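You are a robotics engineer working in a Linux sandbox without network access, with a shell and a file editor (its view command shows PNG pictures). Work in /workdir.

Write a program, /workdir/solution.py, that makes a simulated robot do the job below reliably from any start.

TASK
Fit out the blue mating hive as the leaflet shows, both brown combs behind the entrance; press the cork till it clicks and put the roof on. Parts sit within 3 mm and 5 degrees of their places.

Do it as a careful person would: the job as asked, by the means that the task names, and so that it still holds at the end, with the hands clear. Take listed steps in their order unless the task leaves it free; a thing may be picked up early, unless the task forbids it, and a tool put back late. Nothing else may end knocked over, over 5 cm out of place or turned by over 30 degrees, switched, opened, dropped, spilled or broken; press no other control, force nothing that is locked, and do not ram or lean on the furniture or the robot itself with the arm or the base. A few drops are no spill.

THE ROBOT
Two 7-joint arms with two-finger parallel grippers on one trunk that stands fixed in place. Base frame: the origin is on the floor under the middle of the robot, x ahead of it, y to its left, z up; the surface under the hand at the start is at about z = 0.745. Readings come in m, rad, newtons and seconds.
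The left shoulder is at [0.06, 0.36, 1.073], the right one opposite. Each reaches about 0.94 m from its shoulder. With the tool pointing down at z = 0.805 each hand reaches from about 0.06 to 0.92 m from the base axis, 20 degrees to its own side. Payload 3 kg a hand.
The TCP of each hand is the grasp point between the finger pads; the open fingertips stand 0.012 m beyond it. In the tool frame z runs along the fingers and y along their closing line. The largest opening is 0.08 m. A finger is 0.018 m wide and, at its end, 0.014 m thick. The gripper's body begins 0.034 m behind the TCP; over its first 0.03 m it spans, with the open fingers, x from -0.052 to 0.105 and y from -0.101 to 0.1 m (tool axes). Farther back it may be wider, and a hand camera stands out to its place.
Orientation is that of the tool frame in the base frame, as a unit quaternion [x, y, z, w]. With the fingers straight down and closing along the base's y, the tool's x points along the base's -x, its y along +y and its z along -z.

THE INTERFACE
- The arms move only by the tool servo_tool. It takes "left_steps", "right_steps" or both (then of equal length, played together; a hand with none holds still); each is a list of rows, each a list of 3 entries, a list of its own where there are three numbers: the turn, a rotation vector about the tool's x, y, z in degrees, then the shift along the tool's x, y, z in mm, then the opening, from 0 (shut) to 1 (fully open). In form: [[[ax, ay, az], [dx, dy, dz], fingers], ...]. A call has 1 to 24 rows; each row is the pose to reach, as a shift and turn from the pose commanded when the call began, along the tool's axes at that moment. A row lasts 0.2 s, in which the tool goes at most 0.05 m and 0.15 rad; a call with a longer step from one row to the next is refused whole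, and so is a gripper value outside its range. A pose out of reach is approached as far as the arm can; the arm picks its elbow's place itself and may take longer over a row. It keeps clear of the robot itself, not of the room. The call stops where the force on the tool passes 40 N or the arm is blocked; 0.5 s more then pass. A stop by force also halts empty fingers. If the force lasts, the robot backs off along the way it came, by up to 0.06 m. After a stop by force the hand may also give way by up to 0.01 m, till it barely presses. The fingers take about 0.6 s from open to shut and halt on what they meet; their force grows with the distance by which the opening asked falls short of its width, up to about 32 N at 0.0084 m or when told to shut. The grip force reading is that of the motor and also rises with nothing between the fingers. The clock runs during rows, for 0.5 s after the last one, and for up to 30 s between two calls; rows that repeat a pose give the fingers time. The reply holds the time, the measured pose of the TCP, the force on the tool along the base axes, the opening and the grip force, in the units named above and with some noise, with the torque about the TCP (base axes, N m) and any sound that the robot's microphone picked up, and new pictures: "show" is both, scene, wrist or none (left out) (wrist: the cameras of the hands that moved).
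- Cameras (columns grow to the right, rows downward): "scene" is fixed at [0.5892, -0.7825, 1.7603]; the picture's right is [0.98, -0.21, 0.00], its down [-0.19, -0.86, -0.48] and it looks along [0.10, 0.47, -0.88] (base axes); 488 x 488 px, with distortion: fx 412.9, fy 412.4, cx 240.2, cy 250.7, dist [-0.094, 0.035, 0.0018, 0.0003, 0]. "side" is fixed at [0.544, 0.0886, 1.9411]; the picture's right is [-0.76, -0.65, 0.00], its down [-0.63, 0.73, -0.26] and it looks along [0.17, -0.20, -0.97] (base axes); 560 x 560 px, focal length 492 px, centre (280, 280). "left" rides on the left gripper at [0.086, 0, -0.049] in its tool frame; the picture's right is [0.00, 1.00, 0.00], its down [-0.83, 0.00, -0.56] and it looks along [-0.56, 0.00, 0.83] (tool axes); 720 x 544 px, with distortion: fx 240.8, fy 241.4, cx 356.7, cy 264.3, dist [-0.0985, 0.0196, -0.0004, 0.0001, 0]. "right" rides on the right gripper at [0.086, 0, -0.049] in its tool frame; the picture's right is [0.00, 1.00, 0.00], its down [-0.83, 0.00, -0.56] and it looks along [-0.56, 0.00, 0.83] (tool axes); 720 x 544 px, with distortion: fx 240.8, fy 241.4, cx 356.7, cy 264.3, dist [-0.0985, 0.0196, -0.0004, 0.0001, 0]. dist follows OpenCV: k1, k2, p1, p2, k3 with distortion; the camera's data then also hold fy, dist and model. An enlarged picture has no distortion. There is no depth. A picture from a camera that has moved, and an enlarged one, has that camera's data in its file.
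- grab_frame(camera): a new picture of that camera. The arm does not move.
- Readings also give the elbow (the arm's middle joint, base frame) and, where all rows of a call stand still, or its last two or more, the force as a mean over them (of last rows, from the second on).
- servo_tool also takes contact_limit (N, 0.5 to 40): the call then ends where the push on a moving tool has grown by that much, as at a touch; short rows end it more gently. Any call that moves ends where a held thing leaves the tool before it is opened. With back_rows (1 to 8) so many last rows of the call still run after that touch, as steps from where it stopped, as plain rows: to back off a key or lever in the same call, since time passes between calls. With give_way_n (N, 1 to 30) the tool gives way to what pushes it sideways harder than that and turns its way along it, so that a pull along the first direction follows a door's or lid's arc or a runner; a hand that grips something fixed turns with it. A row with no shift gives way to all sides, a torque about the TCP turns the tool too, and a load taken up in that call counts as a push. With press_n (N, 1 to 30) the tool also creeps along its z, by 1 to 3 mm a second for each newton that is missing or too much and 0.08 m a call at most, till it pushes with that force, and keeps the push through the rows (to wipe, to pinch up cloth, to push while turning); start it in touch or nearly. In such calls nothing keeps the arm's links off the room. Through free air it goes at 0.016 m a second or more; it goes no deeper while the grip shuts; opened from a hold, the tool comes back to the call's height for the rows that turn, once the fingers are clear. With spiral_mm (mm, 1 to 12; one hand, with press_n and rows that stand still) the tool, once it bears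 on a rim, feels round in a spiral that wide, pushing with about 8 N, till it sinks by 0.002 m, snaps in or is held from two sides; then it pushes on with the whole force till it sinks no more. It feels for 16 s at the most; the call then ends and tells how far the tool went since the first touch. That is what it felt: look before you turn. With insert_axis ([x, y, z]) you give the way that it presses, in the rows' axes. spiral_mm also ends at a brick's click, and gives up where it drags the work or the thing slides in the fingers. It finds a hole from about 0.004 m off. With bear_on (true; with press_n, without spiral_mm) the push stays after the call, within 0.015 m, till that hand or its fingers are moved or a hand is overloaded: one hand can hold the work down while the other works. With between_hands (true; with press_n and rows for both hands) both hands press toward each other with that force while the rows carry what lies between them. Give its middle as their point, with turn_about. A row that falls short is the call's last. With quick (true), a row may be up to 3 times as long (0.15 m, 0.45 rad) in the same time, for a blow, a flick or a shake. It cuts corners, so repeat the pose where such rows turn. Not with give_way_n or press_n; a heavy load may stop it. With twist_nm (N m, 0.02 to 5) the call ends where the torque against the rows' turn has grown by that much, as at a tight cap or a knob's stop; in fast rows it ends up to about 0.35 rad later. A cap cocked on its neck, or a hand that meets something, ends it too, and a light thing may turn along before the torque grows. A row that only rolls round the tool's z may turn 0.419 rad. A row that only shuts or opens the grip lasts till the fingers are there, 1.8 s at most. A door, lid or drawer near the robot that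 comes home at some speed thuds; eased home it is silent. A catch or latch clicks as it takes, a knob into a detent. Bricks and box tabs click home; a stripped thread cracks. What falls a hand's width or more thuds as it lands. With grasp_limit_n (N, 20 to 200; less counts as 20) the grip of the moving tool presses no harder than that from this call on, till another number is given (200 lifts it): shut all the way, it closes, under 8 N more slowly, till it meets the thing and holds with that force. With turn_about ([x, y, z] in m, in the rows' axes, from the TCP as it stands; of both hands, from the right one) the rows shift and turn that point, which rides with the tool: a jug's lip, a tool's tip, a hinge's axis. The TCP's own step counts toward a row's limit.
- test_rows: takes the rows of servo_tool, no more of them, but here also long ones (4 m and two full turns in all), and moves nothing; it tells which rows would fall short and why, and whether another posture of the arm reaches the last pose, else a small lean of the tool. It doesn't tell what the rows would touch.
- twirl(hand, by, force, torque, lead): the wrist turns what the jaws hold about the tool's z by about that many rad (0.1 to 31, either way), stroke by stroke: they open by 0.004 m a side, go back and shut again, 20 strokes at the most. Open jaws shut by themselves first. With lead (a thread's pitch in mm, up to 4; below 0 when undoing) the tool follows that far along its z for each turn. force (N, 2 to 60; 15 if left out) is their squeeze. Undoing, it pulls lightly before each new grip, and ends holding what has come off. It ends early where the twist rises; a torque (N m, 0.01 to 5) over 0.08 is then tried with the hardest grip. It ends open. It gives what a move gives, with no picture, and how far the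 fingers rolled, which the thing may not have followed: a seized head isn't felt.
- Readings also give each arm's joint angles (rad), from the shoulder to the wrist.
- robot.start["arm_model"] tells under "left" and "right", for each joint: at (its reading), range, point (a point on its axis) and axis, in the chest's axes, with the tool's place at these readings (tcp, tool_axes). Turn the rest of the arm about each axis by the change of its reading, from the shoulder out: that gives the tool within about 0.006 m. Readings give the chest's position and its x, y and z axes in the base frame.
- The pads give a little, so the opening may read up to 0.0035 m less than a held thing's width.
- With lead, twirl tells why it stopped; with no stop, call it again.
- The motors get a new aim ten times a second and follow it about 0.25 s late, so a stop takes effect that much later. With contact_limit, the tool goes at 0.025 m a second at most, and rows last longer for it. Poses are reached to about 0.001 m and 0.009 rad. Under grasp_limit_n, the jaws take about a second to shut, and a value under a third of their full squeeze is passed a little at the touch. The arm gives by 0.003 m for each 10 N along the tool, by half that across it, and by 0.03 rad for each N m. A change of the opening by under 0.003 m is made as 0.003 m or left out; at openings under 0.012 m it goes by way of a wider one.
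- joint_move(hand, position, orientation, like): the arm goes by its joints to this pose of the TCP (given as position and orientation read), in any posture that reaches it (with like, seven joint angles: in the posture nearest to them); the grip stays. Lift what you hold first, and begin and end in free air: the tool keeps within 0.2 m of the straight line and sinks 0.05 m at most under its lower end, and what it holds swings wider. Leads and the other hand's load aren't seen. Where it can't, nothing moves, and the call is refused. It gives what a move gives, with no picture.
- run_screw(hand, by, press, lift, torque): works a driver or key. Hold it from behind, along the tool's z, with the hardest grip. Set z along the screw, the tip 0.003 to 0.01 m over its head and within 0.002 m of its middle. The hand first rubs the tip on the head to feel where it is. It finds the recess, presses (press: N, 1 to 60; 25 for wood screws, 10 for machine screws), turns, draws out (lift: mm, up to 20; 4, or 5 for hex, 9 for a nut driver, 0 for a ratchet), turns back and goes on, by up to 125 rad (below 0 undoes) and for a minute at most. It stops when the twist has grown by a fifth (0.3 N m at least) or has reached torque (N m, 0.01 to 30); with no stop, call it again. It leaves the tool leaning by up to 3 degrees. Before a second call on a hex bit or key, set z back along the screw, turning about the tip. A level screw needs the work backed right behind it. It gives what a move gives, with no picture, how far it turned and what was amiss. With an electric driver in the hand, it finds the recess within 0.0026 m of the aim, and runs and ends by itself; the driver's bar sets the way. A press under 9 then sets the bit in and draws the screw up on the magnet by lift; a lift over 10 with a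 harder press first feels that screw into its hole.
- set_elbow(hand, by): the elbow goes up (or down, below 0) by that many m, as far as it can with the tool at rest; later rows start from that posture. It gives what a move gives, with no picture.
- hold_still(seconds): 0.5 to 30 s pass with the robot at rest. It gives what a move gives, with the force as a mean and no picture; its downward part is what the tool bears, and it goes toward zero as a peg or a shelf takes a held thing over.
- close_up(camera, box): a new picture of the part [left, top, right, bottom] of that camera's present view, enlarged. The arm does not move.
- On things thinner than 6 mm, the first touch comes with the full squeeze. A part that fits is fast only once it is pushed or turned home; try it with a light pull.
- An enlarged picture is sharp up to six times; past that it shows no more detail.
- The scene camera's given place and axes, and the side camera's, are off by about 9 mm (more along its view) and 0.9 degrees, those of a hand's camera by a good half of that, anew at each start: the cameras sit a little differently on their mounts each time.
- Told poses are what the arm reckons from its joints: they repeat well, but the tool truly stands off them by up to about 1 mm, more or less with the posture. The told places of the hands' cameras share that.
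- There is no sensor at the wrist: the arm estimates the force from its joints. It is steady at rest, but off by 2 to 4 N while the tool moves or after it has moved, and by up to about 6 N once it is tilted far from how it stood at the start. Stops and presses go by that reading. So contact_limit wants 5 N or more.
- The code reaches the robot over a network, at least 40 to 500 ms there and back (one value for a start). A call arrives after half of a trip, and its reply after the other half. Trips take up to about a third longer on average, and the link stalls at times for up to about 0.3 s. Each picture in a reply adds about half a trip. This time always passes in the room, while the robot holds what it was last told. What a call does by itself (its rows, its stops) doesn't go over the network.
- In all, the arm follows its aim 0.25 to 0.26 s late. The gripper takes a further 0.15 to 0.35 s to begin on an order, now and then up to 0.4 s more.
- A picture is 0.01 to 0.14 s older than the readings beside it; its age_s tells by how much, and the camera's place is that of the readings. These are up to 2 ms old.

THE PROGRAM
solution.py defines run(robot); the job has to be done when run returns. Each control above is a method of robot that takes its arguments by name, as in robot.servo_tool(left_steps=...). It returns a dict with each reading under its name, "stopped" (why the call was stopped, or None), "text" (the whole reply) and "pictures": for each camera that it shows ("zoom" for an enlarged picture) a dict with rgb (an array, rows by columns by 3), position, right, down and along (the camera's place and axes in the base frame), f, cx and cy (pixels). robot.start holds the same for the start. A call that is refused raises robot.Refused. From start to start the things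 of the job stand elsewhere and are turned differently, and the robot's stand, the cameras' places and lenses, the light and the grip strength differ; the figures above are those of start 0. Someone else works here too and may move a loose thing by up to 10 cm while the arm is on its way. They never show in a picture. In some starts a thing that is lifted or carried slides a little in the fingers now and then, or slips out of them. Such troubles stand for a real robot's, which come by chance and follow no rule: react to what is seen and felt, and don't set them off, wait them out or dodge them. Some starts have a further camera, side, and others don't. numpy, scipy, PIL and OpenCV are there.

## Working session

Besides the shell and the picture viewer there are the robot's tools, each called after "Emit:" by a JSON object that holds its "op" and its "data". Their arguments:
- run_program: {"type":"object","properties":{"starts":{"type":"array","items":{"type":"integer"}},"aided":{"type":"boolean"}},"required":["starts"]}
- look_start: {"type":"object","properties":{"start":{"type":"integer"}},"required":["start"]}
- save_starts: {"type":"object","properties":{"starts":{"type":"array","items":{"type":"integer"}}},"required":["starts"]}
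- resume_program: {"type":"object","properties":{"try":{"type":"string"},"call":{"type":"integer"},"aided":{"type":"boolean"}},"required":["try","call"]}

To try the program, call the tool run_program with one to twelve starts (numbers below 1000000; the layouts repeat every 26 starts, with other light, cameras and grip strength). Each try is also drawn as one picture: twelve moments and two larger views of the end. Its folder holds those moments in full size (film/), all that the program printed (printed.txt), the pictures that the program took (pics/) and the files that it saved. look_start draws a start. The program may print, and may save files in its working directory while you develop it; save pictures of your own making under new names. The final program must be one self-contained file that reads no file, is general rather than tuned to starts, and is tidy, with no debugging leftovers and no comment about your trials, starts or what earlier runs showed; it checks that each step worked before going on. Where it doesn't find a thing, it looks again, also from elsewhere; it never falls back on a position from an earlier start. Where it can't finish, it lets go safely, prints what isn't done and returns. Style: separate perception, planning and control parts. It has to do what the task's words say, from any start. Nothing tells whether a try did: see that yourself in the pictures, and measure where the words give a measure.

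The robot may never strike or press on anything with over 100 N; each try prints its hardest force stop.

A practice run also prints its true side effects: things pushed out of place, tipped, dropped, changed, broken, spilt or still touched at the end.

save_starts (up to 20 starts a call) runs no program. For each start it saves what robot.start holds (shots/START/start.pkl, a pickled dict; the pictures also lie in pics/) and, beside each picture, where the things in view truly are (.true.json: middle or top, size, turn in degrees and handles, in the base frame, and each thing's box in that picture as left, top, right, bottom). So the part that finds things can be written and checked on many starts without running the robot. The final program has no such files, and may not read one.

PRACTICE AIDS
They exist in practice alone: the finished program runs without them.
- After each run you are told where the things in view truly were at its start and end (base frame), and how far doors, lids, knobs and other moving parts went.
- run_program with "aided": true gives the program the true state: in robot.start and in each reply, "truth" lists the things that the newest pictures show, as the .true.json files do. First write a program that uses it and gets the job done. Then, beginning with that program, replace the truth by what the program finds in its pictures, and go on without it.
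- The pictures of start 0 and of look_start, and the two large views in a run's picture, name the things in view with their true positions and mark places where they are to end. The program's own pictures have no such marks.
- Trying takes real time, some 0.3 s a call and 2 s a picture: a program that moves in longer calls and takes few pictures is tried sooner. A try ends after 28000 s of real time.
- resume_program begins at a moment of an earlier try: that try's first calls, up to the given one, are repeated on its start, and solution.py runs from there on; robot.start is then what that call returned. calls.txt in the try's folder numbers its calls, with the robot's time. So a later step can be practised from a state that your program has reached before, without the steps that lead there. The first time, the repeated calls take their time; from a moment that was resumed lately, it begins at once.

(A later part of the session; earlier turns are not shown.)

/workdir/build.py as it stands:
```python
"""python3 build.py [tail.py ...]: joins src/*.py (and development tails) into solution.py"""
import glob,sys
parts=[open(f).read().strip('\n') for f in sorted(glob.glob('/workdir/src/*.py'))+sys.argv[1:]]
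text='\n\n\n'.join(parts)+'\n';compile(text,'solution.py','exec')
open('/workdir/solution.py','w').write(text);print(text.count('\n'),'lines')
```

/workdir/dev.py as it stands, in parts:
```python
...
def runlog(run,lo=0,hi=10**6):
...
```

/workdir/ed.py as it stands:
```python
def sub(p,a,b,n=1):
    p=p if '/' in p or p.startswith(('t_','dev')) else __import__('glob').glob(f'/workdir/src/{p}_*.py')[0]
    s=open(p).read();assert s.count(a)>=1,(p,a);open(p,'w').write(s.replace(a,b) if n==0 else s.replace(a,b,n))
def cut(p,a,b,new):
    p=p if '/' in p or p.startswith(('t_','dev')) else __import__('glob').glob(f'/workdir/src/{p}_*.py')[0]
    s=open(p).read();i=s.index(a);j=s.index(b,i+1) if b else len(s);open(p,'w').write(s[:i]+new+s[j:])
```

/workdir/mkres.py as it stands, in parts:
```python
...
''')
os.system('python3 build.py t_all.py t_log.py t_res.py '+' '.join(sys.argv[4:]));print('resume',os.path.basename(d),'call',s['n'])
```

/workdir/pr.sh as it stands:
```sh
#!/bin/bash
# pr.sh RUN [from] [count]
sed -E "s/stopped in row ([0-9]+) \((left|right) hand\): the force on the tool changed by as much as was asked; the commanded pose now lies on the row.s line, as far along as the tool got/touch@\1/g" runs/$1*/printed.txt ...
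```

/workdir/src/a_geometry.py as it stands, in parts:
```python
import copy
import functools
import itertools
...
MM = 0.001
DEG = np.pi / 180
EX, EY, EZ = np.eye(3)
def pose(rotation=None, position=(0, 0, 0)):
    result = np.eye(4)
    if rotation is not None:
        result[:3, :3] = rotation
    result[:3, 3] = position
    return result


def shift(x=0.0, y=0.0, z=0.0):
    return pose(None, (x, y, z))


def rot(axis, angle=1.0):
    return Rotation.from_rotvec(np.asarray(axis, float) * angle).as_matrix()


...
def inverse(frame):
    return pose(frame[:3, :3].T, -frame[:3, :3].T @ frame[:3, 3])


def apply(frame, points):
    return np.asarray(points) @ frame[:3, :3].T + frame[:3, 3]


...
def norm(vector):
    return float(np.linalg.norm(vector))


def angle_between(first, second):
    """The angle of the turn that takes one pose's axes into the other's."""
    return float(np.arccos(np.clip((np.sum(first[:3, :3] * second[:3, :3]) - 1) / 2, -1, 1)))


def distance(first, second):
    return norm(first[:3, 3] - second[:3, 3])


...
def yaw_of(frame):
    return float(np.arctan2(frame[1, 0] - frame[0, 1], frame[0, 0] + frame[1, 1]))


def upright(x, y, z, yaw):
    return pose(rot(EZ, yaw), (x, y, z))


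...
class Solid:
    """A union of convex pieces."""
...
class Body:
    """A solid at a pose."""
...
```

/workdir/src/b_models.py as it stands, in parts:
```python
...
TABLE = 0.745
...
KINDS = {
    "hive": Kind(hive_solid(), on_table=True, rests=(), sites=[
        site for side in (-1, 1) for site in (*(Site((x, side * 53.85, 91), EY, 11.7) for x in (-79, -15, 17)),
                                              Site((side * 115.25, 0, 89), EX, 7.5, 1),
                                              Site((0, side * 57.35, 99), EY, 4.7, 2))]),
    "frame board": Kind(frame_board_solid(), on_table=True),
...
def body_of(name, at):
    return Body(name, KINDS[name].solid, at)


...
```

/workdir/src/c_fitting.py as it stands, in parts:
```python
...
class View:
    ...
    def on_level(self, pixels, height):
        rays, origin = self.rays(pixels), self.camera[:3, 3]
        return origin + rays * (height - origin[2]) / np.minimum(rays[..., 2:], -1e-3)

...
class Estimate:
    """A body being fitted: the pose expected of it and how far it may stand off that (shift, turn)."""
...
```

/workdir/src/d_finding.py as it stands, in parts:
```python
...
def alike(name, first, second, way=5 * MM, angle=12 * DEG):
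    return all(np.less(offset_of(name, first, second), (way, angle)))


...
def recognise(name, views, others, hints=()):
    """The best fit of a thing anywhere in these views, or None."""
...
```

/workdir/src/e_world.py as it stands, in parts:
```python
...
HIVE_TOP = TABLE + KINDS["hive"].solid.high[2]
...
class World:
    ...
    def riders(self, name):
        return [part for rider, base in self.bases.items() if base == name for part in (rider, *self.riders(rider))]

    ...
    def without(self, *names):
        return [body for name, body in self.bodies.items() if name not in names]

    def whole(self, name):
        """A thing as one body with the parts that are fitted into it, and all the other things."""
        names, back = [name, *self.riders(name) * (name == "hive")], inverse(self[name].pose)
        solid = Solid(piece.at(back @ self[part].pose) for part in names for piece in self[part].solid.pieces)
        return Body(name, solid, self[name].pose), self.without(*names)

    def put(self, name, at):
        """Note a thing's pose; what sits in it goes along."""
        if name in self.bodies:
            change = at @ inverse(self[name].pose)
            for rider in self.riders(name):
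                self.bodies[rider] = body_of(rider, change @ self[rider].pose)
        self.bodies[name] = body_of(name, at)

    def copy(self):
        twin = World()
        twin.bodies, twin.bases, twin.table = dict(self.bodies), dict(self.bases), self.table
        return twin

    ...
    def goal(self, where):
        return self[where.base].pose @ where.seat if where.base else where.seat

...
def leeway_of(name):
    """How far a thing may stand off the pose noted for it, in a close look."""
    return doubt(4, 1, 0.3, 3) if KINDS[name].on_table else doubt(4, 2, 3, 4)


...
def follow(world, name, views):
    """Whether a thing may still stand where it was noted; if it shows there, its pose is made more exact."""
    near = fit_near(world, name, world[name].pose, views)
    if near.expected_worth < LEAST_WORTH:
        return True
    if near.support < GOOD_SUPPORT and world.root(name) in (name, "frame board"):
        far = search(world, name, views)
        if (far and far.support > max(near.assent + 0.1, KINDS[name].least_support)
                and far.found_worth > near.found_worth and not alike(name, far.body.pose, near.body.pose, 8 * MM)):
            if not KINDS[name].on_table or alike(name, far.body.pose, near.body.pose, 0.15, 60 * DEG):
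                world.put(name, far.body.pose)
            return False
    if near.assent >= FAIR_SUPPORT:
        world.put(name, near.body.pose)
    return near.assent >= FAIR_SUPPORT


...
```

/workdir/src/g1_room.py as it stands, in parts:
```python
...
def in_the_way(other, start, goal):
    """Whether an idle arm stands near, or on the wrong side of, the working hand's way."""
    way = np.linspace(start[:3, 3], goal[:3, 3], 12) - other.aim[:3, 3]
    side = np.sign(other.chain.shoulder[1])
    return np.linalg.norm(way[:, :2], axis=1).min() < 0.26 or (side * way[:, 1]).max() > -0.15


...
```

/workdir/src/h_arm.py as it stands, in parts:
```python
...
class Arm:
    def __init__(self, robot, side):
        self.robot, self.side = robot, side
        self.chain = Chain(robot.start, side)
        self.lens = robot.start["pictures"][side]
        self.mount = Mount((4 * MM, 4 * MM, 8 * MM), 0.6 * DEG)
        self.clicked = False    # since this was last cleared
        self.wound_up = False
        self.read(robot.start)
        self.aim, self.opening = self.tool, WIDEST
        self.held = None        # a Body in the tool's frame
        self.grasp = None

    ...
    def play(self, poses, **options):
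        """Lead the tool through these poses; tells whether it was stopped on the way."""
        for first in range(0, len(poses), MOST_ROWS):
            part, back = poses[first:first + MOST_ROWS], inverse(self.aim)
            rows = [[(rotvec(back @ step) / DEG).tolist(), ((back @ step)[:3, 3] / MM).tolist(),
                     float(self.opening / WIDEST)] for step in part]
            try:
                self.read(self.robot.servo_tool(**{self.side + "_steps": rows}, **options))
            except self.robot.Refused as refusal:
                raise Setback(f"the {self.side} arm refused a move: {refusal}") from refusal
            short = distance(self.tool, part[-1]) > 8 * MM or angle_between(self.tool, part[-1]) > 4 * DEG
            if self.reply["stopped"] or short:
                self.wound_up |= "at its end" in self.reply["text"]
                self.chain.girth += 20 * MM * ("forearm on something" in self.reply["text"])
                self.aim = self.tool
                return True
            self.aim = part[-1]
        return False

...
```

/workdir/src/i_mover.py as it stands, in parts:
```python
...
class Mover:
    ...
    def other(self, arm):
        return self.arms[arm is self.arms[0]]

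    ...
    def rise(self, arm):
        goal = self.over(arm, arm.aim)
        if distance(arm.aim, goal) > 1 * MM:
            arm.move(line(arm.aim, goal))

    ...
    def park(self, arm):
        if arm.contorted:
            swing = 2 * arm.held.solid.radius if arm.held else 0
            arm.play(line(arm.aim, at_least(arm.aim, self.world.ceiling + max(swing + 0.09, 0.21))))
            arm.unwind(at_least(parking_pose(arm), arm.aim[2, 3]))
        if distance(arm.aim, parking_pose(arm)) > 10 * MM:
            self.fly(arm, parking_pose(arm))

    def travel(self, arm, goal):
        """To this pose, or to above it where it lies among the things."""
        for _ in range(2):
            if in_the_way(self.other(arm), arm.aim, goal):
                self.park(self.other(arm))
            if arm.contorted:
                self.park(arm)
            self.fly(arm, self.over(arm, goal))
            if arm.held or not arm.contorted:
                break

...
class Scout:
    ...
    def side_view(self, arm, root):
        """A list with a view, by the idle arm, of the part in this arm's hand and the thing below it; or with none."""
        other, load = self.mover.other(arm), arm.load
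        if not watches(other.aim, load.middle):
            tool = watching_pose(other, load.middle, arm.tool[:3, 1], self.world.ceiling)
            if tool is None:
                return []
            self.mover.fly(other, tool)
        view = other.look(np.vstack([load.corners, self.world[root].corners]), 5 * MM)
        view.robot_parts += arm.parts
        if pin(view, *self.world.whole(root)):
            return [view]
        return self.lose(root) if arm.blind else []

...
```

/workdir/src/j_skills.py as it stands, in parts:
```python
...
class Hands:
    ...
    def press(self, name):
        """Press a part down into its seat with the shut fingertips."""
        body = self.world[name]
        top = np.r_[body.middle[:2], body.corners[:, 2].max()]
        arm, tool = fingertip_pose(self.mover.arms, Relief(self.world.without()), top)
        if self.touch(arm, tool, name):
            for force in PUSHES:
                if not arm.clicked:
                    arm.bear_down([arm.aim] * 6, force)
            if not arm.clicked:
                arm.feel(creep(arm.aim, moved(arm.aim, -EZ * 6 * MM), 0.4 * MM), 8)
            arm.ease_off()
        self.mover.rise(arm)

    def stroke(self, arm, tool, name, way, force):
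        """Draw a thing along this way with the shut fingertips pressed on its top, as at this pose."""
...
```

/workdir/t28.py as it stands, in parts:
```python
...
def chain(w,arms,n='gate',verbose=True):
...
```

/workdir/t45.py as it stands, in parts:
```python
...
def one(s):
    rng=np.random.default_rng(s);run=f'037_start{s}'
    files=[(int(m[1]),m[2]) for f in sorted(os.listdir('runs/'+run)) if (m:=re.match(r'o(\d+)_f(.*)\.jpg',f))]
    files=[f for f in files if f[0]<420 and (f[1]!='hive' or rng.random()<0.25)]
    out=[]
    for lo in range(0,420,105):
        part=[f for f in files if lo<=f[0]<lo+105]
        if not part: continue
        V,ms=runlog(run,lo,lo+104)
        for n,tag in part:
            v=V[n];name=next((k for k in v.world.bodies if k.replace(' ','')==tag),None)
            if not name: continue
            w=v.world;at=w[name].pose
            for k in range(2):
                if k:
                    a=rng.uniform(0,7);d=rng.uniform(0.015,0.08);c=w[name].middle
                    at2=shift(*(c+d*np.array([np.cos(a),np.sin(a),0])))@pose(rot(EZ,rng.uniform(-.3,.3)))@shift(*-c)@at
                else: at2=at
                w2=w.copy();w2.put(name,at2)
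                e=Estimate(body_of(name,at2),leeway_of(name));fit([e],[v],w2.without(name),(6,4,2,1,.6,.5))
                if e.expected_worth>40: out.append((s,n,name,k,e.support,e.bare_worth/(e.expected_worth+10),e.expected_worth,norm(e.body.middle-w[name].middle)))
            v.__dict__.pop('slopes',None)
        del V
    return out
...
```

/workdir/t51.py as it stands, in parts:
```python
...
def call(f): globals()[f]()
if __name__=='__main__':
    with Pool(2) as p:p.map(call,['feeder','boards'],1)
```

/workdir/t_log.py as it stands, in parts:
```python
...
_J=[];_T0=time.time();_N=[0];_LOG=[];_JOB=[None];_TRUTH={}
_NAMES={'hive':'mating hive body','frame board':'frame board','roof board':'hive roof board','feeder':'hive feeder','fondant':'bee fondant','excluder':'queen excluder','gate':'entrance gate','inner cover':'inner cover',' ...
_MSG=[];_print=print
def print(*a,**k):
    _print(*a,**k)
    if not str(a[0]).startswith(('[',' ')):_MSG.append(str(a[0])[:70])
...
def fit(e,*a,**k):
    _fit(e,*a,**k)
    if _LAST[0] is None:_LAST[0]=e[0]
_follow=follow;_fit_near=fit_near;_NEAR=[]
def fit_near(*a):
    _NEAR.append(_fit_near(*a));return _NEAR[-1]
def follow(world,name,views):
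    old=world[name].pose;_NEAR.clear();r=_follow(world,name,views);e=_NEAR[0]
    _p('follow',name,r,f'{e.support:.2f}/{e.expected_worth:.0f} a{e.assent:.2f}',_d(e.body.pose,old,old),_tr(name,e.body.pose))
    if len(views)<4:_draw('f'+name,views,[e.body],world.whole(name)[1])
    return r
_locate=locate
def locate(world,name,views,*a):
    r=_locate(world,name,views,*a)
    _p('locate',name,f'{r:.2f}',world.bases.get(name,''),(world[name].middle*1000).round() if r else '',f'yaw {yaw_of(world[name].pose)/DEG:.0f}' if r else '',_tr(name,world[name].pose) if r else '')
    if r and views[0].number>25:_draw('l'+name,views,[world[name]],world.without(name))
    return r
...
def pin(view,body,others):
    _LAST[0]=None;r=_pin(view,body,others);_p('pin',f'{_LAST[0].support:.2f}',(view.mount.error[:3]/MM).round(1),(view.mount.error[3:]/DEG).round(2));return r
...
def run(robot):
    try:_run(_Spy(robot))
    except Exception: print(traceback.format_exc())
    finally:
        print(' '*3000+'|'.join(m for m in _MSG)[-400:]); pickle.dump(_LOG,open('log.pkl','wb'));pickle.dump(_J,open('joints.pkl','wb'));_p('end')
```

```bash
cd /workdir; cp -r src /tmp/src_bak7; head -30 src/a_geometry.py; python3 - <<'E'
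from ed import *
cut('e','    def whole(self, name):','    def put(self','''    def whole(self, name):
        """A thing as one body with the parts that sit in it."""
        back, parts = inverse(self[name].pose), [self[part] for part in (name, *self.riders(name))]
        return Body(name, Solid(piece.at(back @ part.pose) for part in parts for piece in part.solid.pieces),
                    self[name].pose)

''')
cut('e','def fit_near(','def locate(','''def fit_near(body, views, others):
    """The best fit of a known thing close to its pose."""
    if KINDS[body.name].on_table:
        body = body.at(upright(*body.pose[:2, 3], TABLE, yaw_of(body.pose)))
    narrow, wide = (Estimate(body, leeway_of(body.name)) for _ in range(2))
    fit([narrow], views, others, (2, 1.5, 1, 0.6, 0.5))
    fit([wide], views, others, (6, 4, 2, 1, 0.6, 0.5))
    return wide if wide.found_worth > 1.05 * narrow.found_worth else narrow


def search(world, name, views, hints=(), decoys=()):
    """The best fit of a thing anywhere in the views, or None; the hive is judged with the parts that sit in it."""
    others = world.without(name, *world.riders(name))
    found = recognise(name, views, [*others, *decoys], hints)
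    if found and name == "hive" and world.riders(name):
        whole, poses = world.whole(name), (*hints, found.body.pose, found.body.pose @ pose(rot(EZ, np.pi)))
        best = max((fit_near(whole.at(at), views, others) for at in poses), key=lambda e: e.found_worth * e.support)
        laden = world.copy()
        laden.put(name, best.body.pose)
        return fit_near(laden[name], views, laden.without(name))
    return found


''')
sub('e','near = fit_near(world, name, world[name].pose, views)','near = fit_near(world[name], views, world.without(name))')
sub('i','pin(view, *self.world.whole(root))','pin(view, self.world[root], self.world.without(root))')
sub('t_log.py',"world.whole(name)[1]","world.without(name)")
sub('g1','''    way = np.linspace(start[:3, 3], goal[:3, 3], 12) - other.aim[:3, 3]
''','''    hand = np.array([(0, 0, 0), (0, 0, -0.2)])
    way = np.vstack(np.linspace(apply(start, hand), apply(goal, hand), 12)) - other.aim[:3, 3]
''')
sub('h','''        self.wound_up = False
        self.read''','''        self.wound_up = False
        self.hindered = False   # by the other arm
        self.read''')
sub('h','''                self.chain.girth +=''','''                self.hindered |= "the other arm" in self.reply["text"]
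                self.chain.girth +=''')
sub('i','''            if in_the_way(self.other(arm), arm.aim, goal):
                self.park(self.other(arm))
''','''            if arm.hindered or in_the_way(self.other(arm), arm.aim, goal):
                arm.hindered = False
                self.park(self.other(arm))
''')
sub('k','''            self.mover.rise(arm)

    def is_seated''','''            with contextlib.suppress(Setback):
                self.mover.rise(arm)

    def is_seated''')
sub('a','import functools','import contextlib\nimport functools')
E
cat > t52.py <<'E'
from dev import *
from multiprocessing import Pool
import re
def one(run):
    rng=np.random.default_rng(0)
    files=[int(m[1]) for f in sorted(os.listdir('runs/'+run)) if (m:=re.match(r'o(\d+)_fhive\.jpg',f))]
    out=[];ref=None
    for lo in range(0,480,120):
        part=[f for f in files if lo<=f<lo+120]
        if not part: continue
        V,ms=runlog(run,lo,lo+119)
        for n in part:
            v=V[n];w=v.world;covered='inner cover' in w.bases
            if not covered: ref=w['hive'].pose
            if not covered and rng.random()>0.2: continue
            if covered and not alike('hive',ref,w['hive'].pose,0.02,0.2): continue
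            if covered:
                cov=w['inner cover'].pose;w.put('hive',ref)
                if distance(cov,w['inner cover'].pose)<0.002 or np.linalg.norm((inverse(ref)@cov)[:2,3])<0.002:w.put('inner cover',cov)
            at=w['hive'].pose;row=[run[-2:],n,covered]
            a=rng.uniform(0,7);r=rng.choice([0.7,1.5,2.5]);off=at@shift(r*MM*np.cos(a),r*MM*np.sin(a))@pose(rot(EZ,rng.normal(0,.3)*DEG))
            w.put('hive',off)
            e=Estimate(body_of('hive',off),leeway_of('hive'));t=time.time();fit([e],[v],w.without('hive'),(6,4,2,1,.6,.5));t1=time.time()
            f=fit_near(w['hive'],[v],w.without('hive'));t2=time.time()
            seen=apply(inverse(at),v.on_level(v.size/2,HIVE_TOP))
            for x in(e,f):row+=[x.support,x.assent,x.expected_worth,norm(apply(x.body.pose,seen)-apply(at,seen))/MM,angle_between(x.body.pose,at)/DEG]
            out.append(row+[t1-t,t2-t1]);v.__dict__.pop('slopes',None)
        del V
    return out
if __name__=='__main__':
    runs=[f'039_start{s}' for s in(50,51,53,55,56,58,59,61)]+[f'037_start{s}' for s in(25,39,41,42,47)]
    with Pool(2) as p:R=sum(p.map(one,runs,1),[])
    for c in(False,True):
        r=np.array([x[3:] for x in R if x[2]==c],float);print('covered',c,len(r),'time',r[:,-2:].mean(0))
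        for k,lab in enumerate(['support','assent','worth','err mm','err deg']):print('  ',lab,'old',np.percentile(r[:,k],[0,5,25,50,75,95,100]).round(2),'new',np.percentile(r[:,5+k],[0,5,25,50,75,95,100]).round(2))
    for x in R:
        if x[9]<0.45 or x[11]>2.5:print(x[:3],np.round(x[3:13],2))
E
python3 build.py t_log.py; export OMP_NUM_THREADS=1 OPENBLAS_NUM_THREADS=1; time python3 t52.py
```

```text
import copy
import functools
import itertools
from dataclasses import dataclass, field, replace

import cv2
import numpy as np
from scipy import ndimage
from scipy.optimize import least_squares
from scipy.spatial import ConvexHull
from scipy.spatial.transform import Rotation

# ======================================================================================
# Geometry: rigid poses (4 x 4, metres) and solids made of convex pieces
# ======================================================================================

MM = 0.001
DEG = np.pi / 180
EX, EY, EZ = np.eye(3)


def pose(rotation=None, position=(0, 0, 0)):
    result = np.eye(4)
    if rotation is not None:
        result[:3, :3] = rotation
    result[:3, 3] = position
    return result


def shift(x=0.0, y=0.0, z=0.0):
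3199 lines
covered False 70 time [0.091 0.101]
   support old [0.5  0.58 0.71 0.75 0.8  0.83 0.87] new [0.49 0.58 0.71 0.75 0.8  0.83 0.87]
   assent old [0.51 0.58 0.71 0.75 0.8  0.83 0.87] new [0.5  0.58 0.71 0.75 0.8  0.83 0.87]
   worth old [ 279.83  722.48 1186.77 1429.85 1692.79 1909.02 2082.98] new [ 283.28  726.   1186.75 1429.84 1684.46 1909.04 2082.98]
   err mm old [0.07 0.11 0.23 0.38 0.6  1.39 2.12] new [0.08 0.11 0.22 0.38 0.65 1.33 2.13]
   err deg old [0.03 0.04 0.07 0.1  0.25 1.   1.08] new [0.03 0.04 0.07 0.1  0.25 0.73 0.83]
covered True 111 time [0.081 0.092]
   support old [0.   0.   0.4  0.69 0.81 0.91 0.97] new [0.   0.   0.4  0.67 0.81 0.91 0.97]
   assent old [0.   0.   0.49 0.69 0.81 0.91 0.97] new [0.   0.   0.5  0.67 0.81 0.91 0.97]
   worth old [   0.      0.    100.11  220.56  644.32  893.44 1114.91] new [   0.      0.    100.8   223.92  636.57  898.67 1114.9 ]
   err mm old [0.1  0.41 0.78 1.28 2.14 3.76 4.94] new [0.14 0.39 0.7  1.29 2.11 2.77 4.97]
   err deg old [0.02 0.07 0.11 0.22 0.34 0.66 2.54] new [0.07 0.08 0.16 0.26 0.38 0.65 2.54]
['50', 318, True] [ 0.41  0.41 84.94  2.03  2.54  0.41  0.41 84.97  2.05  2.54]
['50', 329, True] [  0.64   0.64 209.42   4.02   0.11   0.64   0.64 209.46   3.92   0.08]
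['50', 439, True] [  0.85   0.85 188.84   4.31   0.26   0.85   0.85 188.84   4.25   0.26]
['50', 452, True] [  0.5    0.5  259.3    4.94   0.48   0.5    0.5  259.22   4.97   0.49]
['51', 332, True] [  0.54   0.54 203.24   3.08   0.04   0.6    0.6  203.62   4.6    0.32]
['51', 342, True] [  0.33   0.42 334.31   0.55   0.14   0.32   0.44 321.25   0.46   0.44]
['51', 356, True] [  0.41   0.48 855.96   0.53   0.23   0.4    0.42 825.14   0.66   0.33]
['51', 397, True] [0.   0.   0.   2.47 0.19 0.   0.   0.   2.6  0.25]
['53', 267, True] [0.   0.   0.   1.47 0.08 0.   0.   0.   1.18 0.22]
['53', 273, True] [0.   0.   0.   0.87 0.59 0.   0.   0.   1.18 0.62]
['53', 318, True] [0.   0.   0.   2.49 0.52 0.   0.   0.   2.32 0.56]
['55', 308, True] [ 0.76  0.76 79.39  1.83  0.1   0.76  0.76 79.3   2.55  0.08]
['55', 361, True] [0.   0.   0.   2.49 0.4  0.   0.   0.   2.44 0.4 ]
['56', 301, True] [  0.73   0.73 425.5    2.45   0.3    0.57   0.57 543.94   2.88   0.42]
['56', 318, True] [0.   0.   0.   2.48 0.52 0.   0.   0.   2.47 0.59]
['58', 399, True] [0.   0.   0.   1.5  0.1  0.   0.   0.   1.75 0.16]
['59', 310, True] [  0.36   0.41 100.49   1.43   0.19   0.36   0.44 103.88   2.03   0.21]
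['59', 377, True] [0.   0.   0.   2.48 0.52 0.   0.   0.   2.45 0.54]
['61', 397, True] [0.   0.   0.   2.5  0.48 0.   0.   0.   2.42 0.48]
['25', 326, True] [  0.21   0.23 218.03   3.63   1.04   0.31   0.31 232.84   1.87   1.46]
['25', 352, True] [  0.41   0.44 220.56   0.4    0.09   0.39   0.43 220.75   0.36   0.14]
['25', 375, True] [  0.36   0.37 700.53   1.83   0.15   0.37   0.37 700.62   1.79   0.1 ]
['25', 394, True] [0.   0.   0.   0.8  0.66 0.   0.   0.   0.9  0.67]
['39', 361, True] [  0.74   0.74 874.44   2.63   0.5    0.73   0.73 874.41   2.6    0.53]
['39', 381, True] [0.   0.   0.   1.51 0.1  0.   0.   0.   2.11 0.29]
['41', 336, True] [  0.35   0.35 223.95   2.3    0.18   0.36   0.36 223.92   2.22   0.21]
['41', 343, True] [ 0.83  0.83 99.73  2.62  0.17  0.83  0.83 99.73  2.56  0.2 ]
['41', 403, True] [0.   0.   0.   2.58 0.52 0.   0.   0.   2.66 0.54]
['42', 373, True] [0.   0.   0.   2.55 0.13 0.   0.   0.   2.63 0.14]
['47', 368, True] [  0.29   0.34 285.05   3.22   0.71   0.32   0.39 258.62   2.02   0.33]
['47', 375, True] [  0.39   0.53 109.67   2.45   0.21   0.38   0.53 107.89   2.62   0.29]
['47', 385, True] [  0.28   0.37 116.9    4.     0.3    0.32   0.37 116.91   3.36   0.33]
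['47', 436, True] [0.   0.   0.   1.58 0.28 0.   0.   0.   1.84 0.32]
real	0m26.645s
user	0m47.124s
sys	0m1.331s
```

```bash
cd /workdir; awk 'length>120{print FILENAME": "FNR}' src/*.py; python3 build.py t_log.py; python3 -c "import solution"; cat br.sh
```

```text
3199 lines
#!/bin/bash
# br.sh RUN: only the telling lines
./pr.sh $1 1 2000 ${2:-170} | grep -vE '\] (pin|share) |follow .* True|calibrate -> .* True|\] grip ->|^ *$|\] load .* 0\.[4-9]|^\[2[0-9] .*locate .* 0\.[5-9]|insert -> True|SEAT .* off [01]\.|step ====' 
```

Emit:
{"op": "run_program", "data": {"starts": [62,63,64,65,66,67,68,69,70,71,72,73]}}

```text
start 62: the program ran to its end; ended at 689 s after 322 calls; force stops 0; side effects: none; picture: runs/040_start62/film.png
truly, at the start (base frame, m): mating hive body middle [0.727, -0.098, 0.795], turned -98.0 degrees; yellow foundation frame middle [0.845, -0.426, 0.804], turned -90.0 degrees; brown comb frame middle [0.845, -0.555, 0.804], turned -90.0 degrees; brown comb frame middle [0.845, -0.383, 0.804], turned -90.0 degrees; yellow foundation frame middle [0.845, -0.469, 0.804], turned -90.0 degrees; yellow foundation frame middle [0.845, -0.512, 0.804], turned -90.0 degrees; queen excluder middle [0.845, -0.331, 0.799], turned -90.0 degrees; hive feeder middle [0.705, -0.579, 0.799], turned 143.0 degrees; bee fondant middle [0.703, -0.474, 0.79], turned 80.0 degrees; entrance gate middle [0.663, -0.362, 0.782], turned -90.0 degrees; inner cover middle [0.69, 0.267, 0.766], turned -125.0 degrees; queen cell holder middle [0.735, -0.39, 0.784], turned -90.0 degrees; hive roof middle [0.953, 0.226, 0.785], turned -109.0 degrees; feed hole cork middle [0.735, -0.335, 0.794], turned -90.0 degrees; hive roof board middle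 [0.842, 0.269, 0.751], turned -93.0 degrees; frame board middle [0.78, -0.445, 0.79], turned -90.0 degrees
truly, at the end (base frame, m): mating hive body middle [0.727, -0.098, 0.795], turned -98.0 degrees; yellow foundation frame middle [0.741, -0.101, 0.799], turned -98.0 degrees; brown comb frame middle [0.748, -0.038, 0.799], turned -98.0 degrees; brown comb frame middle [0.744, -0.07, 0.799], turned -98.0 degrees; yellow foundation frame middle [0.734, -0.133, 0.799], turned -98.0 degrees; yellow foundation frame middle [0.753, -0.006, 0.799], turned -98.0 degrees; queen excluder middle [0.732, -0.151, 0.795], turned -98.0 degrees; hive feeder middle [0.726, -0.185, 0.795], turned 82.0 degrees; bee fondant middle [0.725, -0.184, 0.79], turned 82.0 degrees; entrance gate middle [0.675, -0.043, 0.779], turned -98.0 degrees; inner cover middle [0.739, -0.101, 0.849], turned -98.0 degrees; queen cell holder middle [0.745, -0.055, 0.838], turned -75.0 degrees; hive roof middle [0.74, -0.099, 0.862], turned -98.0 degrees; feed hole cork middle [0.727, -0.185, 0.847], turned -74.0 degrees; frame board middle [0.78, -0.445, 0.79], turned -90.0 degrees
                                                                                                                                                                                                                                                                                                                                                                                                                                                                                                                                                                                                                                                                                                                                                                                                                                                                                                                                                                                                                                                                                                                                                                                                                                                                           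                                                                                                                                                                                                                                                                                                                                                                                                                                                                                                                                                                                                                                                                                                                                                                                                                                                                                                                                                                                                                                                                                                                                                                                                                                        fondant: the fondant is not where it was|The hive is fitted out.
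[322 1657s] end

start 63: the program ran to its end; ended at 1276 s after 558 calls; force stops 0; side effects: none; picture: runs/040_start63/film.png
truly, at the start (base frame, m): mating hive body middle [0.717, -0.076, 0.795], turned -150.0 degrees; yellow foundation frame middle [0.854, -0.408, 0.804], turned -84.0 degrees; brown comb frame middle [0.867, -0.536, 0.804], turned -84.0 degrees; brown comb frame middle [0.85, -0.365, 0.804], turned -84.0 degrees; yellow foundation frame middle [0.859, -0.45, 0.804], turned -84.0 degrees; yellow foundation frame middle [0.863, -0.493, 0.804], turned -84.0 degrees; queen excluder middle [0.845, -0.312, 0.799], turned -84.0 degrees; hive feeder middle [0.767, -0.54, 0.799], turned -1.0 degrees; bee fondant middle [0.722, -0.46, 0.79], turned -84.0 degrees; entrance gate middle [0.624, -0.334, 0.75], turned -175.0 degrees; inner cover middle [0.73, 0.205, 0.767], turned 74.0 degrees; queen cell holder middle [0.712, -0.421, 0.766], turned 31.0 degrees; hive roof middle [0.895, 0.254, 0.788], turned -94.0 degrees; feed hole cork middle [0.736, -0.328, 0.794], turned -84.0 degrees; frame board middle [0.791, -0.433, 0.79], turned -84.0 degrees
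truly, at the end (base frame, m): mating hive body middle [0.648, -0.071, 0.795], turned -105.0 degrees; yellow foundation frame middle [0.651, -0.106, 0.799], turned -105.0 degrees; brown comb frame middle [0.678, -0.013, 0.799], turned -106.0 degrees; brown comb frame middle [0.667, -0.044, 0.799], turned -105.0 degrees; yellow foundation frame middle [0.686, 0.017, 0.799], turned -106.0 degrees; yellow foundation frame middle [0.66, -0.075, 0.799], turned -105.0 degrees; queen excluder middle [0.645, -0.124, 0.795], turned -106.0 degrees; hive feeder middle [0.638, -0.156, 0.795], turned -107.0 degrees; bee fondant middle [0.638, -0.157, 0.79], turned -107.0 degrees; entrance gate middle [0.604, -0.01, 0.779], turned -105.0 degrees; inner cover middle [0.66, -0.076, 0.849], turned -106.0 degrees; queen cell holder middle [0.674, -0.03, 0.838], turned -32.0 degrees; hive roof middle [0.66, -0.075, 0.862], turned -105.0 degrees; feed hole cork middle [0.638, -0.157, 0.847], turned -70.0 degrees; frame board middle [0.796, -0.432, 0.79], turned -85.0 degrees
                                                                                                                                                                                                                                                                                                                                                                                                                                                                                                                                                                                                                                                                                                                                                                                                                                                                                                                                                                                                                                                                                                                                                                                                                                                                                                                                                                            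                                                                                                                                                                                                                                                                                                                                                                                                                                                                                                                                                                                                                                                                                                                                                                                       down|cell holder: the right hand touched something on its way down|cell holder: the right hand touched something on its way down|cell holder: the right hand touched something on its way down|cell holder: the right hand touched something on its way down|cell holder: the right hand touched something on its way down|cell holder: the right hand touched something on its way down|The hive is fitted out.
[558 2493s] end

start 64: the program ran to its end; ended at 727 s after 348 calls; force stops 0; side effects: none; picture: runs/040_start64/film.png
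truly, at the start (base frame, m): mating hive body middle [0.698, -0.155, 0.795], turned -91.0 degrees; yellow foundation frame middle [0.834, -0.424, 0.804], turned -88.0 degrees; brown comb frame middle [0.838, -0.553, 0.804], turned -88.0 degrees; brown comb frame middle [0.832, -0.381, 0.804], turned -88.0 degrees; yellow foundation frame middle [0.835, -0.467, 0.804], turned -88.0 degrees; yellow foundation frame middle [0.837, -0.51, 0.804], turned -88.0 degrees; queen excluder middle [0.83, -0.328, 0.799], turned -88.0 degrees; hive feeder middle [0.701, -0.548, 0.799], turned -88.0 degrees; bee fondant middle [0.698, -0.468, 0.79], turned -88.0 degrees; entrance gate middle [0.649, -0.367, 0.782], turned -88.0 degrees; inner cover middle [0.709, 0.182, 0.767], turned 79.0 degrees; queen cell holder middle [0.722, -0.392, 0.784], turned -88.0 degrees; hive roof middle [0.925, 0.226, 0.788], turned 100.0 degrees; feed hole cork middle [0.72, -0.337, 0.794], turned -88.0 degrees; frame board middle [0.769, -0.445, 0.79], turned -88.0 degrees; hive roof board middle [0.849, 0.239, 0.751], turned -77.0 degrees
truly, at the end (base frame, m): mating hive body middle [0.663, -0.12, 0.795], turned -91.0 degrees; yellow foundation frame middle [0.675, -0.154, 0.799], turned -91.0 degrees; brown comb frame middle [0.676, -0.057, 0.799], turned -91.0 degrees; brown comb frame middle [0.677, -0.09, 0.799], turned -91.0 degrees; yellow foundation frame middle [0.678, -0.025, 0.799], turned -92.0 degrees; yellow foundation frame middle [0.677, -0.122, 0.799], turned -91.0 degrees; queen excluder middle [0.675, -0.172, 0.795], turned -91.0 degrees; hive feeder middle [0.675, -0.204, 0.795], turned 89.0 degrees; bee fondant middle [0.676, -0.204, 0.79], turned -91.0 degrees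; entrance gate middle [0.605, -0.071, 0.779], turned -91.0 degrees; inner cover middle [0.676, -0.122, 0.849], turned -92.0 degrees; queen cell holder middle [0.677, -0.075, 0.838], turned -57.0 degrees; hive roof middle [0.676, -0.12, 0.862], turned 88.0 degrees; feed hole cork middle [0.673, -0.206, 0.847], turned -88.0 degrees; frame board middle [0.769, -0.446, 0.79], turned -88.0 degrees
                                                                                                                                                                                                                                                                                                                                                                                                                                                                                                                                                                                                                                                                                                                                                                                                                                                                                                                                                                                                                                                                                                                                                                                                                                                                                                                                                                                                                                                                                                                                                                                                                                                                                                                                                                                                                                                                                                                                                                                                                                                                                   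                                                                                                                                                                                                                                                                                                                                                                                                  feeder: the right arm did not get there: stopped in row 10 (right hand|The hive is fitted out.
[348 1733s] end

start 65: the program ran to its end; ended at 982 s after 381 calls; force stops 0; side effects: none; picture: runs/040_start65/film.png
truly, at the start (base frame, m): mating hive body middle [0.761, -0.135, 0.795], turned 142.0 degrees; yellow foundation frame middle [0.845, -0.426, 0.804], turned -90.0 degrees; brown comb frame middle [0.845, -0.555, 0.804], turned -90.0 degrees; brown comb frame middle [0.845, -0.383, 0.804], turned -90.0 degrees; yellow foundation frame middle [0.845, -0.469, 0.804], turned -90.0 degrees; yellow foundation frame middle [0.845, -0.512, 0.804], turned -90.0 degrees; queen excluder middle [0.845, -0.33, 0.799], turned -90.0 degrees; hive feeder middle [0.68, -0.543, 0.799], turned 82.0 degrees; bee fondant middle [0.708, -0.465, 0.79], turned -90.0 degrees; entrance gate middle [0.638, -0.303, 0.75], turned -6.0 degrees; inner cover middle [0.702, 0.141, 0.767], turned -84.0 degrees; queen cell holder middle [0.735, -0.39, 0.784], turned -90.0 degrees; hive roof middle [0.938, 0.176, 0.786], turned -174.0 degrees; feed hole cork middle [0.735, -0.335, 0.794], turned -90.0 degrees; frame board middle [0.78, -0.445, 0.79], turned -90.0 degrees
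truly, at the end (base frame, m): mating hive body middle [0.718, -0.107, 0.795], turned -174.0 degrees; yellow foundation frame middle [0.687, -0.122, 0.799], turned 6.0 degrees; brown comb frame middle [0.782, -0.113, 0.799], turned 7.0 degrees; brown comb frame middle [0.751, -0.115, 0.799], turned 6.0 degrees; yellow foundation frame middle [0.814, -0.109, 0.799], turned 6.0 degrees; yellow foundation frame middle [0.719, -0.12, 0.799], turned 6.0 degrees; queen excluder middle [0.668, -0.124, 0.795], turned 6.0 degrees; hive feeder middle [0.635, -0.128, 0.795], turned -174.0 degrees; bee fondant middle [0.635, -0.128, 0.79], turned 4.0 degrees; entrance gate middle [0.759, -0.043, 0.779], turned -174.0 degrees; inner cover middle [0.719, -0.12, 0.849], turned -174.0 degrees; queen cell holder middle [0.766, -0.116, 0.838], turned -61.0 degrees; hive roof middle [0.719, -0.119, 0.862], turned -174.0 degrees; feed hole cork middle [0.635, -0.129, 0.847], turned -76.0 degrees; frame board middle [0.78, -0.445, 0.79], turned -90.0 degrees
                                                                                                                                                                                                                                                                                                                                                                                                                                                                                                                                                                                                                                                                                                                                                                                                                                                                                                                                                                                                                                                                                                                                                                                                                                                                                                                                                                                              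                                                                                                                                                                                                                                                                                                                                                                                                                                                                                                                                                                                                                                                                                                                                                                                                                                                                                                                                                                                                                                                                                                                                                              The hive is fitted out.
[381 2137s] end

start 66: the program ran to its end; ended at 1694 s after 465 calls; force stops 0; side effects: none; picture: runs/040_start66/film.png
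truly, at the start (base frame, m): mating hive body middle [0.708, -0.188, 0.795], turned 85.0 degrees; yellow foundation frame middle [0.801, -0.495, 0.804], turned -92.0 degrees; brown comb frame middle [0.796, -0.624, 0.804], turned -92.0 degrees; brown comb frame middle [0.803, -0.452, 0.804], turned -92.0 degrees; yellow foundation frame middle [0.8, -0.538, 0.804], turned -92.0 degrees; yellow foundation frame middle [0.798, -0.581, 0.804], turned -92.0 degrees; queen excluder middle [0.805, -0.399, 0.799], turned -92.0 degrees; hive feeder middle [0.66, -0.609, 0.799], turned -92.0 degrees; bee fondant middle [0.663, -0.529, 0.79], turned -92.0 degrees; entrance gate middle [0.567, -0.413, 0.75], turned 0.0 degrees; inner cover middle [0.66, 0.129, 0.767], turned 53.0 degrees; queen cell holder middle [0.714, -0.498, 0.766], turned 13.0 degrees; hive roof middle [0.944, 0.182, 0.784], turned -95.0 degrees; feed hole cork middle [0.695, -0.4, 0.794], turned -92.0 degrees; frame board middle [0.736, -0.512, 0.79], turned -92.0 degrees; hive roof board middle [0.785, 0.215, 0.751], turned -87.0 degrees
truly, at the end (base frame, m): mating hive body middle [0.709, -0.189, 0.795], turned 85.0 degrees; yellow foundation frame middle [0.801, -0.495, 0.804], turned -92.0 degrees; brown comb frame middle [0.796, -0.624, 0.804], turned -92.0 degrees; brown comb frame middle [0.803, -0.452, 0.804], turned -92.0 degrees; yellow foundation frame middle [0.8, -0.538, 0.804], turned -92.0 degrees; yellow foundation frame middle [0.798, -0.581, 0.804], turned -92.0 degrees; queen excluder middle [0.805, -0.399, 0.799], turned -92.0 degrees; hive feeder middle [0.705, -0.103, 0.795], turned -95.0 degrees; bee fondant middle [0.678, -0.246, 0.803], turned -6.0 degrees; entrance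 gate middle [0.567, -0.413, 0.75], turned 0.0 degrees; inner cover middle [0.66, 0.129, 0.767], turned 53.0 degrees; queen cell holder middle [0.714, -0.498, 0.766], turned 13.0 degrees; hive roof middle [0.944, 0.182, 0.784], turned -95.0 degrees; feed hole cork middle [0.695, -0.4, 0.794], turned -92.0 degrees; frame board middle [0.736, -0.512, 0.79], turned -92.0 degrees
                                                                                                                                                                                                                                                                                                                                                                                                                                                                                                                                                                                                                                                                                                                                                                                                                                                                                                                                                                                                                                                                                                                                                                                                                                                                                                                                                                                                                                                                                                                                                                                                                                                                                                                                                                                                                                                                                                                                                                                                                                                                                                     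                                                              fondant: no hand can get at it|fondant: no hand can get at it|fondant: no hand can get at it|fondant: the fondant is not where it was|fondant: the fondant is not where it was|fondant: no hand can get at it|fondant: no hand can get at it|fondant: no hand can get at it|fondant: no hand can get at it|fondant: no hand can get at it|Not done: fondant, excluder, brown comb 1, brown comb 2, yellow frame 
[465 3104s] end

start 67: the program ran to its end; ended at 846 s after 374 calls; force stops 0; side effects: none; picture: runs/040_start67/film.png
truly, at the start (base frame, m): mating hive body middle [0.667, -0.189, 0.795], turned 58.0 degrees; yellow foundation frame middle [0.798, -0.51, 0.804], turned -91.0 degrees; brown comb frame middle [0.797, -0.639, 0.804], turned -91.0 degrees; brown comb frame middle [0.799, -0.467, 0.804], turned -91.0 degrees; yellow foundation frame middle [0.798, -0.553, 0.804], turned -91.0 degrees; yellow foundation frame middle [0.797, -0.596, 0.804], turned -91.0 degrees; queen excluder middle [0.799, -0.414, 0.799], turned -91.0 degrees; hive feeder middle [0.679, -0.684, 0.796], turned -132.0 degrees; bee fondant middle [0.661, -0.548, 0.79], turned -91.0 degrees; entrance gate middle [0.567, -0.489, 0.75], turned -95.0 degrees; inner cover middle [0.7, 0.126, 0.767], turned -79.0 degrees; queen cell holder middle [0.688, -0.473, 0.784], turned -91.0 degrees; hive roof middle [0.894, 0.119, 0.787], turned 114.0 degrees; feed hole cork middle [0.689, -0.418, 0.794], turned -91.0 degrees; hive roof board middle [0.779, 0.142, 0.751], turned -79.0 degrees
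truly, at the end (base frame, m): mating hive body middle [0.666, -0.188, 0.795], turned 58.0 degrees; yellow foundation frame middle [0.605, -0.262, 0.799], turned -122.0 degrees; brown comb frame middle [0.64, -0.208, 0.799], turned 58.0 degrees; brown comb frame middle [0.622, -0.235, 0.799], turned -122.0 degrees; yellow foundation frame middle [0.657, -0.181, 0.799], turned 58.0 degrees; yellow foundation frame middle [0.672, -0.154, 0.799], turned 57.0 degrees; queen excluder middle [0.682, -0.137, 0.795], turned 58.0 degrees; hive feeder middle [0.701, -0.11, 0.795], turned 58.0 degrees; bee fondant middle [0.701, -0.112, 0.79], turned 57.0 degrees; entrance gate middle [0.691, -0.259, 0.779], turned 58.0 degrees; inner cover middle [0.655, -0.183, 0.849], turned 58.0 degrees; queen cell holder middle [0.63, -0.222, 0.838], turned -63.0 degrees; hive roof middle [0.655, -0.182, 0.862], turned 57.0 degrees; feed hole cork middle [0.701, -0.111, 0.847], turned -75.0 degrees; frame board middle [0.733, -0.529, 0.79], turned -91.0 degrees
                                                                                                                                                                                                                                                                                                                                                                                                                                                                                                                                                                                                                                                                                                                                                                                                                                                                                                                                                                                                                                                                                                                                                                                                                                                                                                                                                                                             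                                                                                                                                                                                                                                                                                                                                                                                                                                                                                                                                                                                                                                                                                                                                                                                                                                                                                                                                                                                                                                                                                                                                                               The hive is fitted out.
[374 1852s] end

start 68: the program ran to its end; ended at 871 s after 403 calls; force stops 0; side effects: hive roof is still touched; picture: runs/040_start68/film.png
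truly, at the start (base frame, m): mating hive body middle [0.726, -0.1, 0.795], turned -87.0 degrees; yellow foundation frame middle [0.793, -0.411, 0.804], turned -84.0 degrees; brown comb frame middle [0.805, -0.539, 0.804], turned -84.0 degrees; brown comb frame middle [0.789, -0.368, 0.804], turned -84.0 degrees; yellow foundation frame middle [0.797, -0.454, 0.804], turned -84.0 degrees; yellow foundation frame middle [0.801, -0.497, 0.804], turned -84.0 degrees; queen excluder middle [0.784, -0.316, 0.799], turned -84.0 degrees; hive feeder middle [0.649, -0.53, 0.799], turned 51.0 degrees; bee fondant middle [0.633, -0.439, 0.79], turned -94.0 degrees; entrance gate middle [0.588, -0.308, 0.754], turned -63.0 degrees; inner cover middle [0.665, 0.194, 0.767], turned 53.0 degrees; queen cell holder middle [0.68, -0.386, 0.784], turned -84.0 degrees; hive roof middle [0.859, 0.228, 0.788], turned -95.0 degrees; feed hole cork middle [0.675, -0.331, 0.794], turned -84.0 degrees; hive roof board middle [0.79, 0.235, 0.751], turned -95.0 degrees
truly, at the end (base frame, m): mating hive body middle [0.726, -0.1, 0.795], turned -87.0 degrees; yellow foundation frame middle [0.739, -0.133, 0.799], turned -87.0 degrees; brown comb frame middle [0.737, -0.036, 0.799], turned -87.0 degrees; brown comb frame middle [0.739, -0.069, 0.799], turned -87.0 degrees; yellow foundation frame middle [0.733, -0.005, 0.799], turned -87.0 degrees; yellow foundation frame middle [0.739, -0.1, 0.799], turned -87.0 degrees; queen excluder middle [0.74, -0.152, 0.795], turned -87.0 degrees; hive feeder middle [0.744, -0.184, 0.795], turned 93.0 degrees; bee fondant middle [0.745, -0.182, 0.79], turned -89.0 degrees; entrance gate middle [0.665, -0.056, 0.779], turned -87.0 degrees;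 inner cover middle [0.738, -0.1, 0.849], turned -87.0 degrees; queen cell holder middle [0.735, -0.053, 0.838], turned -53.0 degrees; hive roof middle [0.738, -0.121, 0.893], turned -87.0 degrees; feed hole cork middle [0.742, -0.185, 0.847], turned -71.0 degrees; frame board middle [0.73, -0.436, 0.79], turned -85.0 degrees; hive roof board middle [0.79, 0.234, 0.751], turned -95.0 degrees
                                                                                                                                                                                                                                                                                                                                                                                                                                                                                                                                                                                                                                                                                                                                                                                                                                                                                                                                                                                                                                                                                                                                                                                                                                                                                                                                                                                                                                                                                                                                                                                                                                                                                                                                                                                                                                                                                                                                                                                                                                                                                     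                                                                              : there is no room to set the roof down|roof: there is no room to set the roof down|roof: there is no room to set the roof down|roof: there is no room to set the roof down|roof: there is no room to set the roof down|roof: there is no room to set the roof down|roof: there is no room to set the roof down|roof: there is no room to set the roof down|there is no room to set the roof down|Not done: roof
[403 2002s] end

start 69: the program ran to its end; ended at 795 s after 352 calls; force stops 0; side effects: none; picture: runs/040_start69/film.png
truly, at the start (base frame, m): mating hive body middle [0.822, -0.181, 0.795], turned 4.0 degrees; yellow foundation frame middle [0.845, -0.426, 0.804], turned -90.0 degrees; brown comb frame middle [0.845, -0.555, 0.804], turned -90.0 degrees; brown comb frame middle [0.845, -0.383, 0.804], turned -90.0 degrees; yellow foundation frame middle [0.845, -0.469, 0.804], turned -90.0 degrees; yellow foundation frame middle [0.845, -0.512, 0.804], turned -90.0 degrees; queen excluder middle [0.845, -0.33, 0.799], turned -90.0 degrees; hive feeder middle [0.712, -0.554, 0.799], turned 33.0 degrees; bee fondant middle [0.673, -0.439, 0.79], turned 23.0 degrees; entrance gate middle [0.658, -0.302, 0.757], turned 41.0 degrees; inner cover middle [0.689, 0.133, 0.764], turned -86.0 degrees; queen cell holder middle [0.757, -0.458, 0.78], turned -44.0 degrees; hive roof middle [0.924, 0.24, 0.788], turned 9.0 degrees; feed hole cork middle [0.735, -0.335, 0.794], turned -90.0 degrees
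truly, at the end (base frame, m): mating hive body middle [0.748, -0.147, 0.795], turned -17.0 degrees; yellow foundation frame middle [0.753, -0.137, 0.799], turned -17.0 degrees; brown comb frame middle [0.692, -0.118, 0.799], turned 164.0 degrees; brown comb frame middle [0.723, -0.125, 0.799], turned -17.0 degrees; yellow foundation frame middle [0.783, -0.146, 0.799], turned -16.0 degrees; yellow foundation frame middle [0.661, -0.107, 0.799], turned -17.0 degrees; queen excluder middle [0.802, -0.15, 0.795], turned -17.0 degrees; hive feeder middle [0.833, -0.161, 0.795], turned 164.0 degrees; bee fondant middle [0.833, -0.16, 0.79], turned -17.0 degrees; entrance gate middle [0.686, -0.19, 0.779], turned -17.0 degrees; inner cover middle [0.751, -0.136, 0.849], turned -17.0 degrees; queen cell holder middle [0.706, -0.124, 0.838], turned -1.0 degrees; hive roof middle [0.752, -0.135, 0.862], turned -16.0 degrees; feed hole cork middle [0.832, -0.16, 0.847], turned -103.0 degrees; frame board middle [0.78, -0.445, 0.79], turned -90.0 degrees
                                                                                                                                                                                                                                                                                                                                                                                                                                                                                                                                                                                                                                                                                                                                                                                                                                                                                                                                                                                                                                                                                                                                                                                                                                                                                                                                                                                       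                                                                                                                                                                                                                                                                                                                                                                                                                                                                                                                                                                                                                                                                                                                                                                                                                                                                                                                                                                                                                                                                                                                                                                     The hive is fitted out.
[352 1922s] end

start 70: the program ran to its end; ended at 1558 s after 603 calls; force stops 0; side effects: none; picture: runs/040_start70/film.png
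truly, at the start (base frame, m): mating hive body middle [0.764, -0.137, 0.795], turned 6.0 degrees; yellow foundation frame middle [0.794, -0.412, 0.804], turned -84.0 degrees; brown comb frame middle [0.807, -0.54, 0.804], turned -84.0 degrees; brown comb frame middle [0.79, -0.369, 0.804], turned -84.0 degrees; yellow foundation frame middle [0.798, -0.455, 0.804], turned -84.0 degrees; yellow foundation frame middle [0.802, -0.498, 0.804], turned -84.0 degrees; queen excluder middle [0.785, -0.318, 0.799], turned -84.0 degrees; hive feeder middle [0.691, -0.565, 0.799], turned 81.0 degrees; bee fondant middle [0.678, -0.451, 0.79], turned 131.0 degrees; entrance gate middle [0.597, -0.414, 0.759], turned -92.0 degrees; inner cover middle [0.653, 0.175, 0.767], turned 99.0 degrees; queen cell holder middle [0.681, -0.387, 0.784], turned -84.0 degrees; hive roof middle [0.917, 0.254, 0.788], turned -94.0 degrees; feed hole cork middle [0.676, -0.332, 0.794], turned -84.0 degrees; hive roof board middle [0.793, 0.256, 0.751], turned -88.0 degrees; frame board middle [0.731, -0.437, 0.79], turned -84.0 degrees
truly, at the end (base frame, m): mating hive body middle [0.693, -0.117, 0.795], turned 6.0 degrees; yellow foundation frame middle [0.724, -0.101, 0.799], turned 6.0 degrees; brown comb frame middle [0.629, -0.11, 0.799], turned 6.0 degrees; brown comb frame middle [0.661, -0.107, 0.799], turned 6.0 degrees; yellow foundation frame middle [0.597, -0.114, 0.799], turned 6.0 degrees; yellow foundation frame middle [0.692, -0.105, 0.799], turned 6.0 degrees; queen excluder middle [0.743, -0.1, 0.795], turned 6.0 degrees; hive feeder middle [0.775, -0.097, 0.795], turned -173.0 degrees; bee fondant middle [0.774, -0.097, 0.79], turned -172.0 degrees; entrance gate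 middle [0.652, -0.181, 0.779], turned 6.0 degrees; inner cover middle [0.734, 0.256, 0.767], turned 95.0 degrees; queen cell holder middle [0.681, -0.387, 0.784], turned -84.0 degrees; hive roof middle [0.917, 0.254, 0.788], turned -94.0 degrees; feed hole cork middle [0.676, -0.332, 0.794], turned -84.0 degrees; frame board middle [0.731, -0.437, 0.79], turned -84.0 degrees
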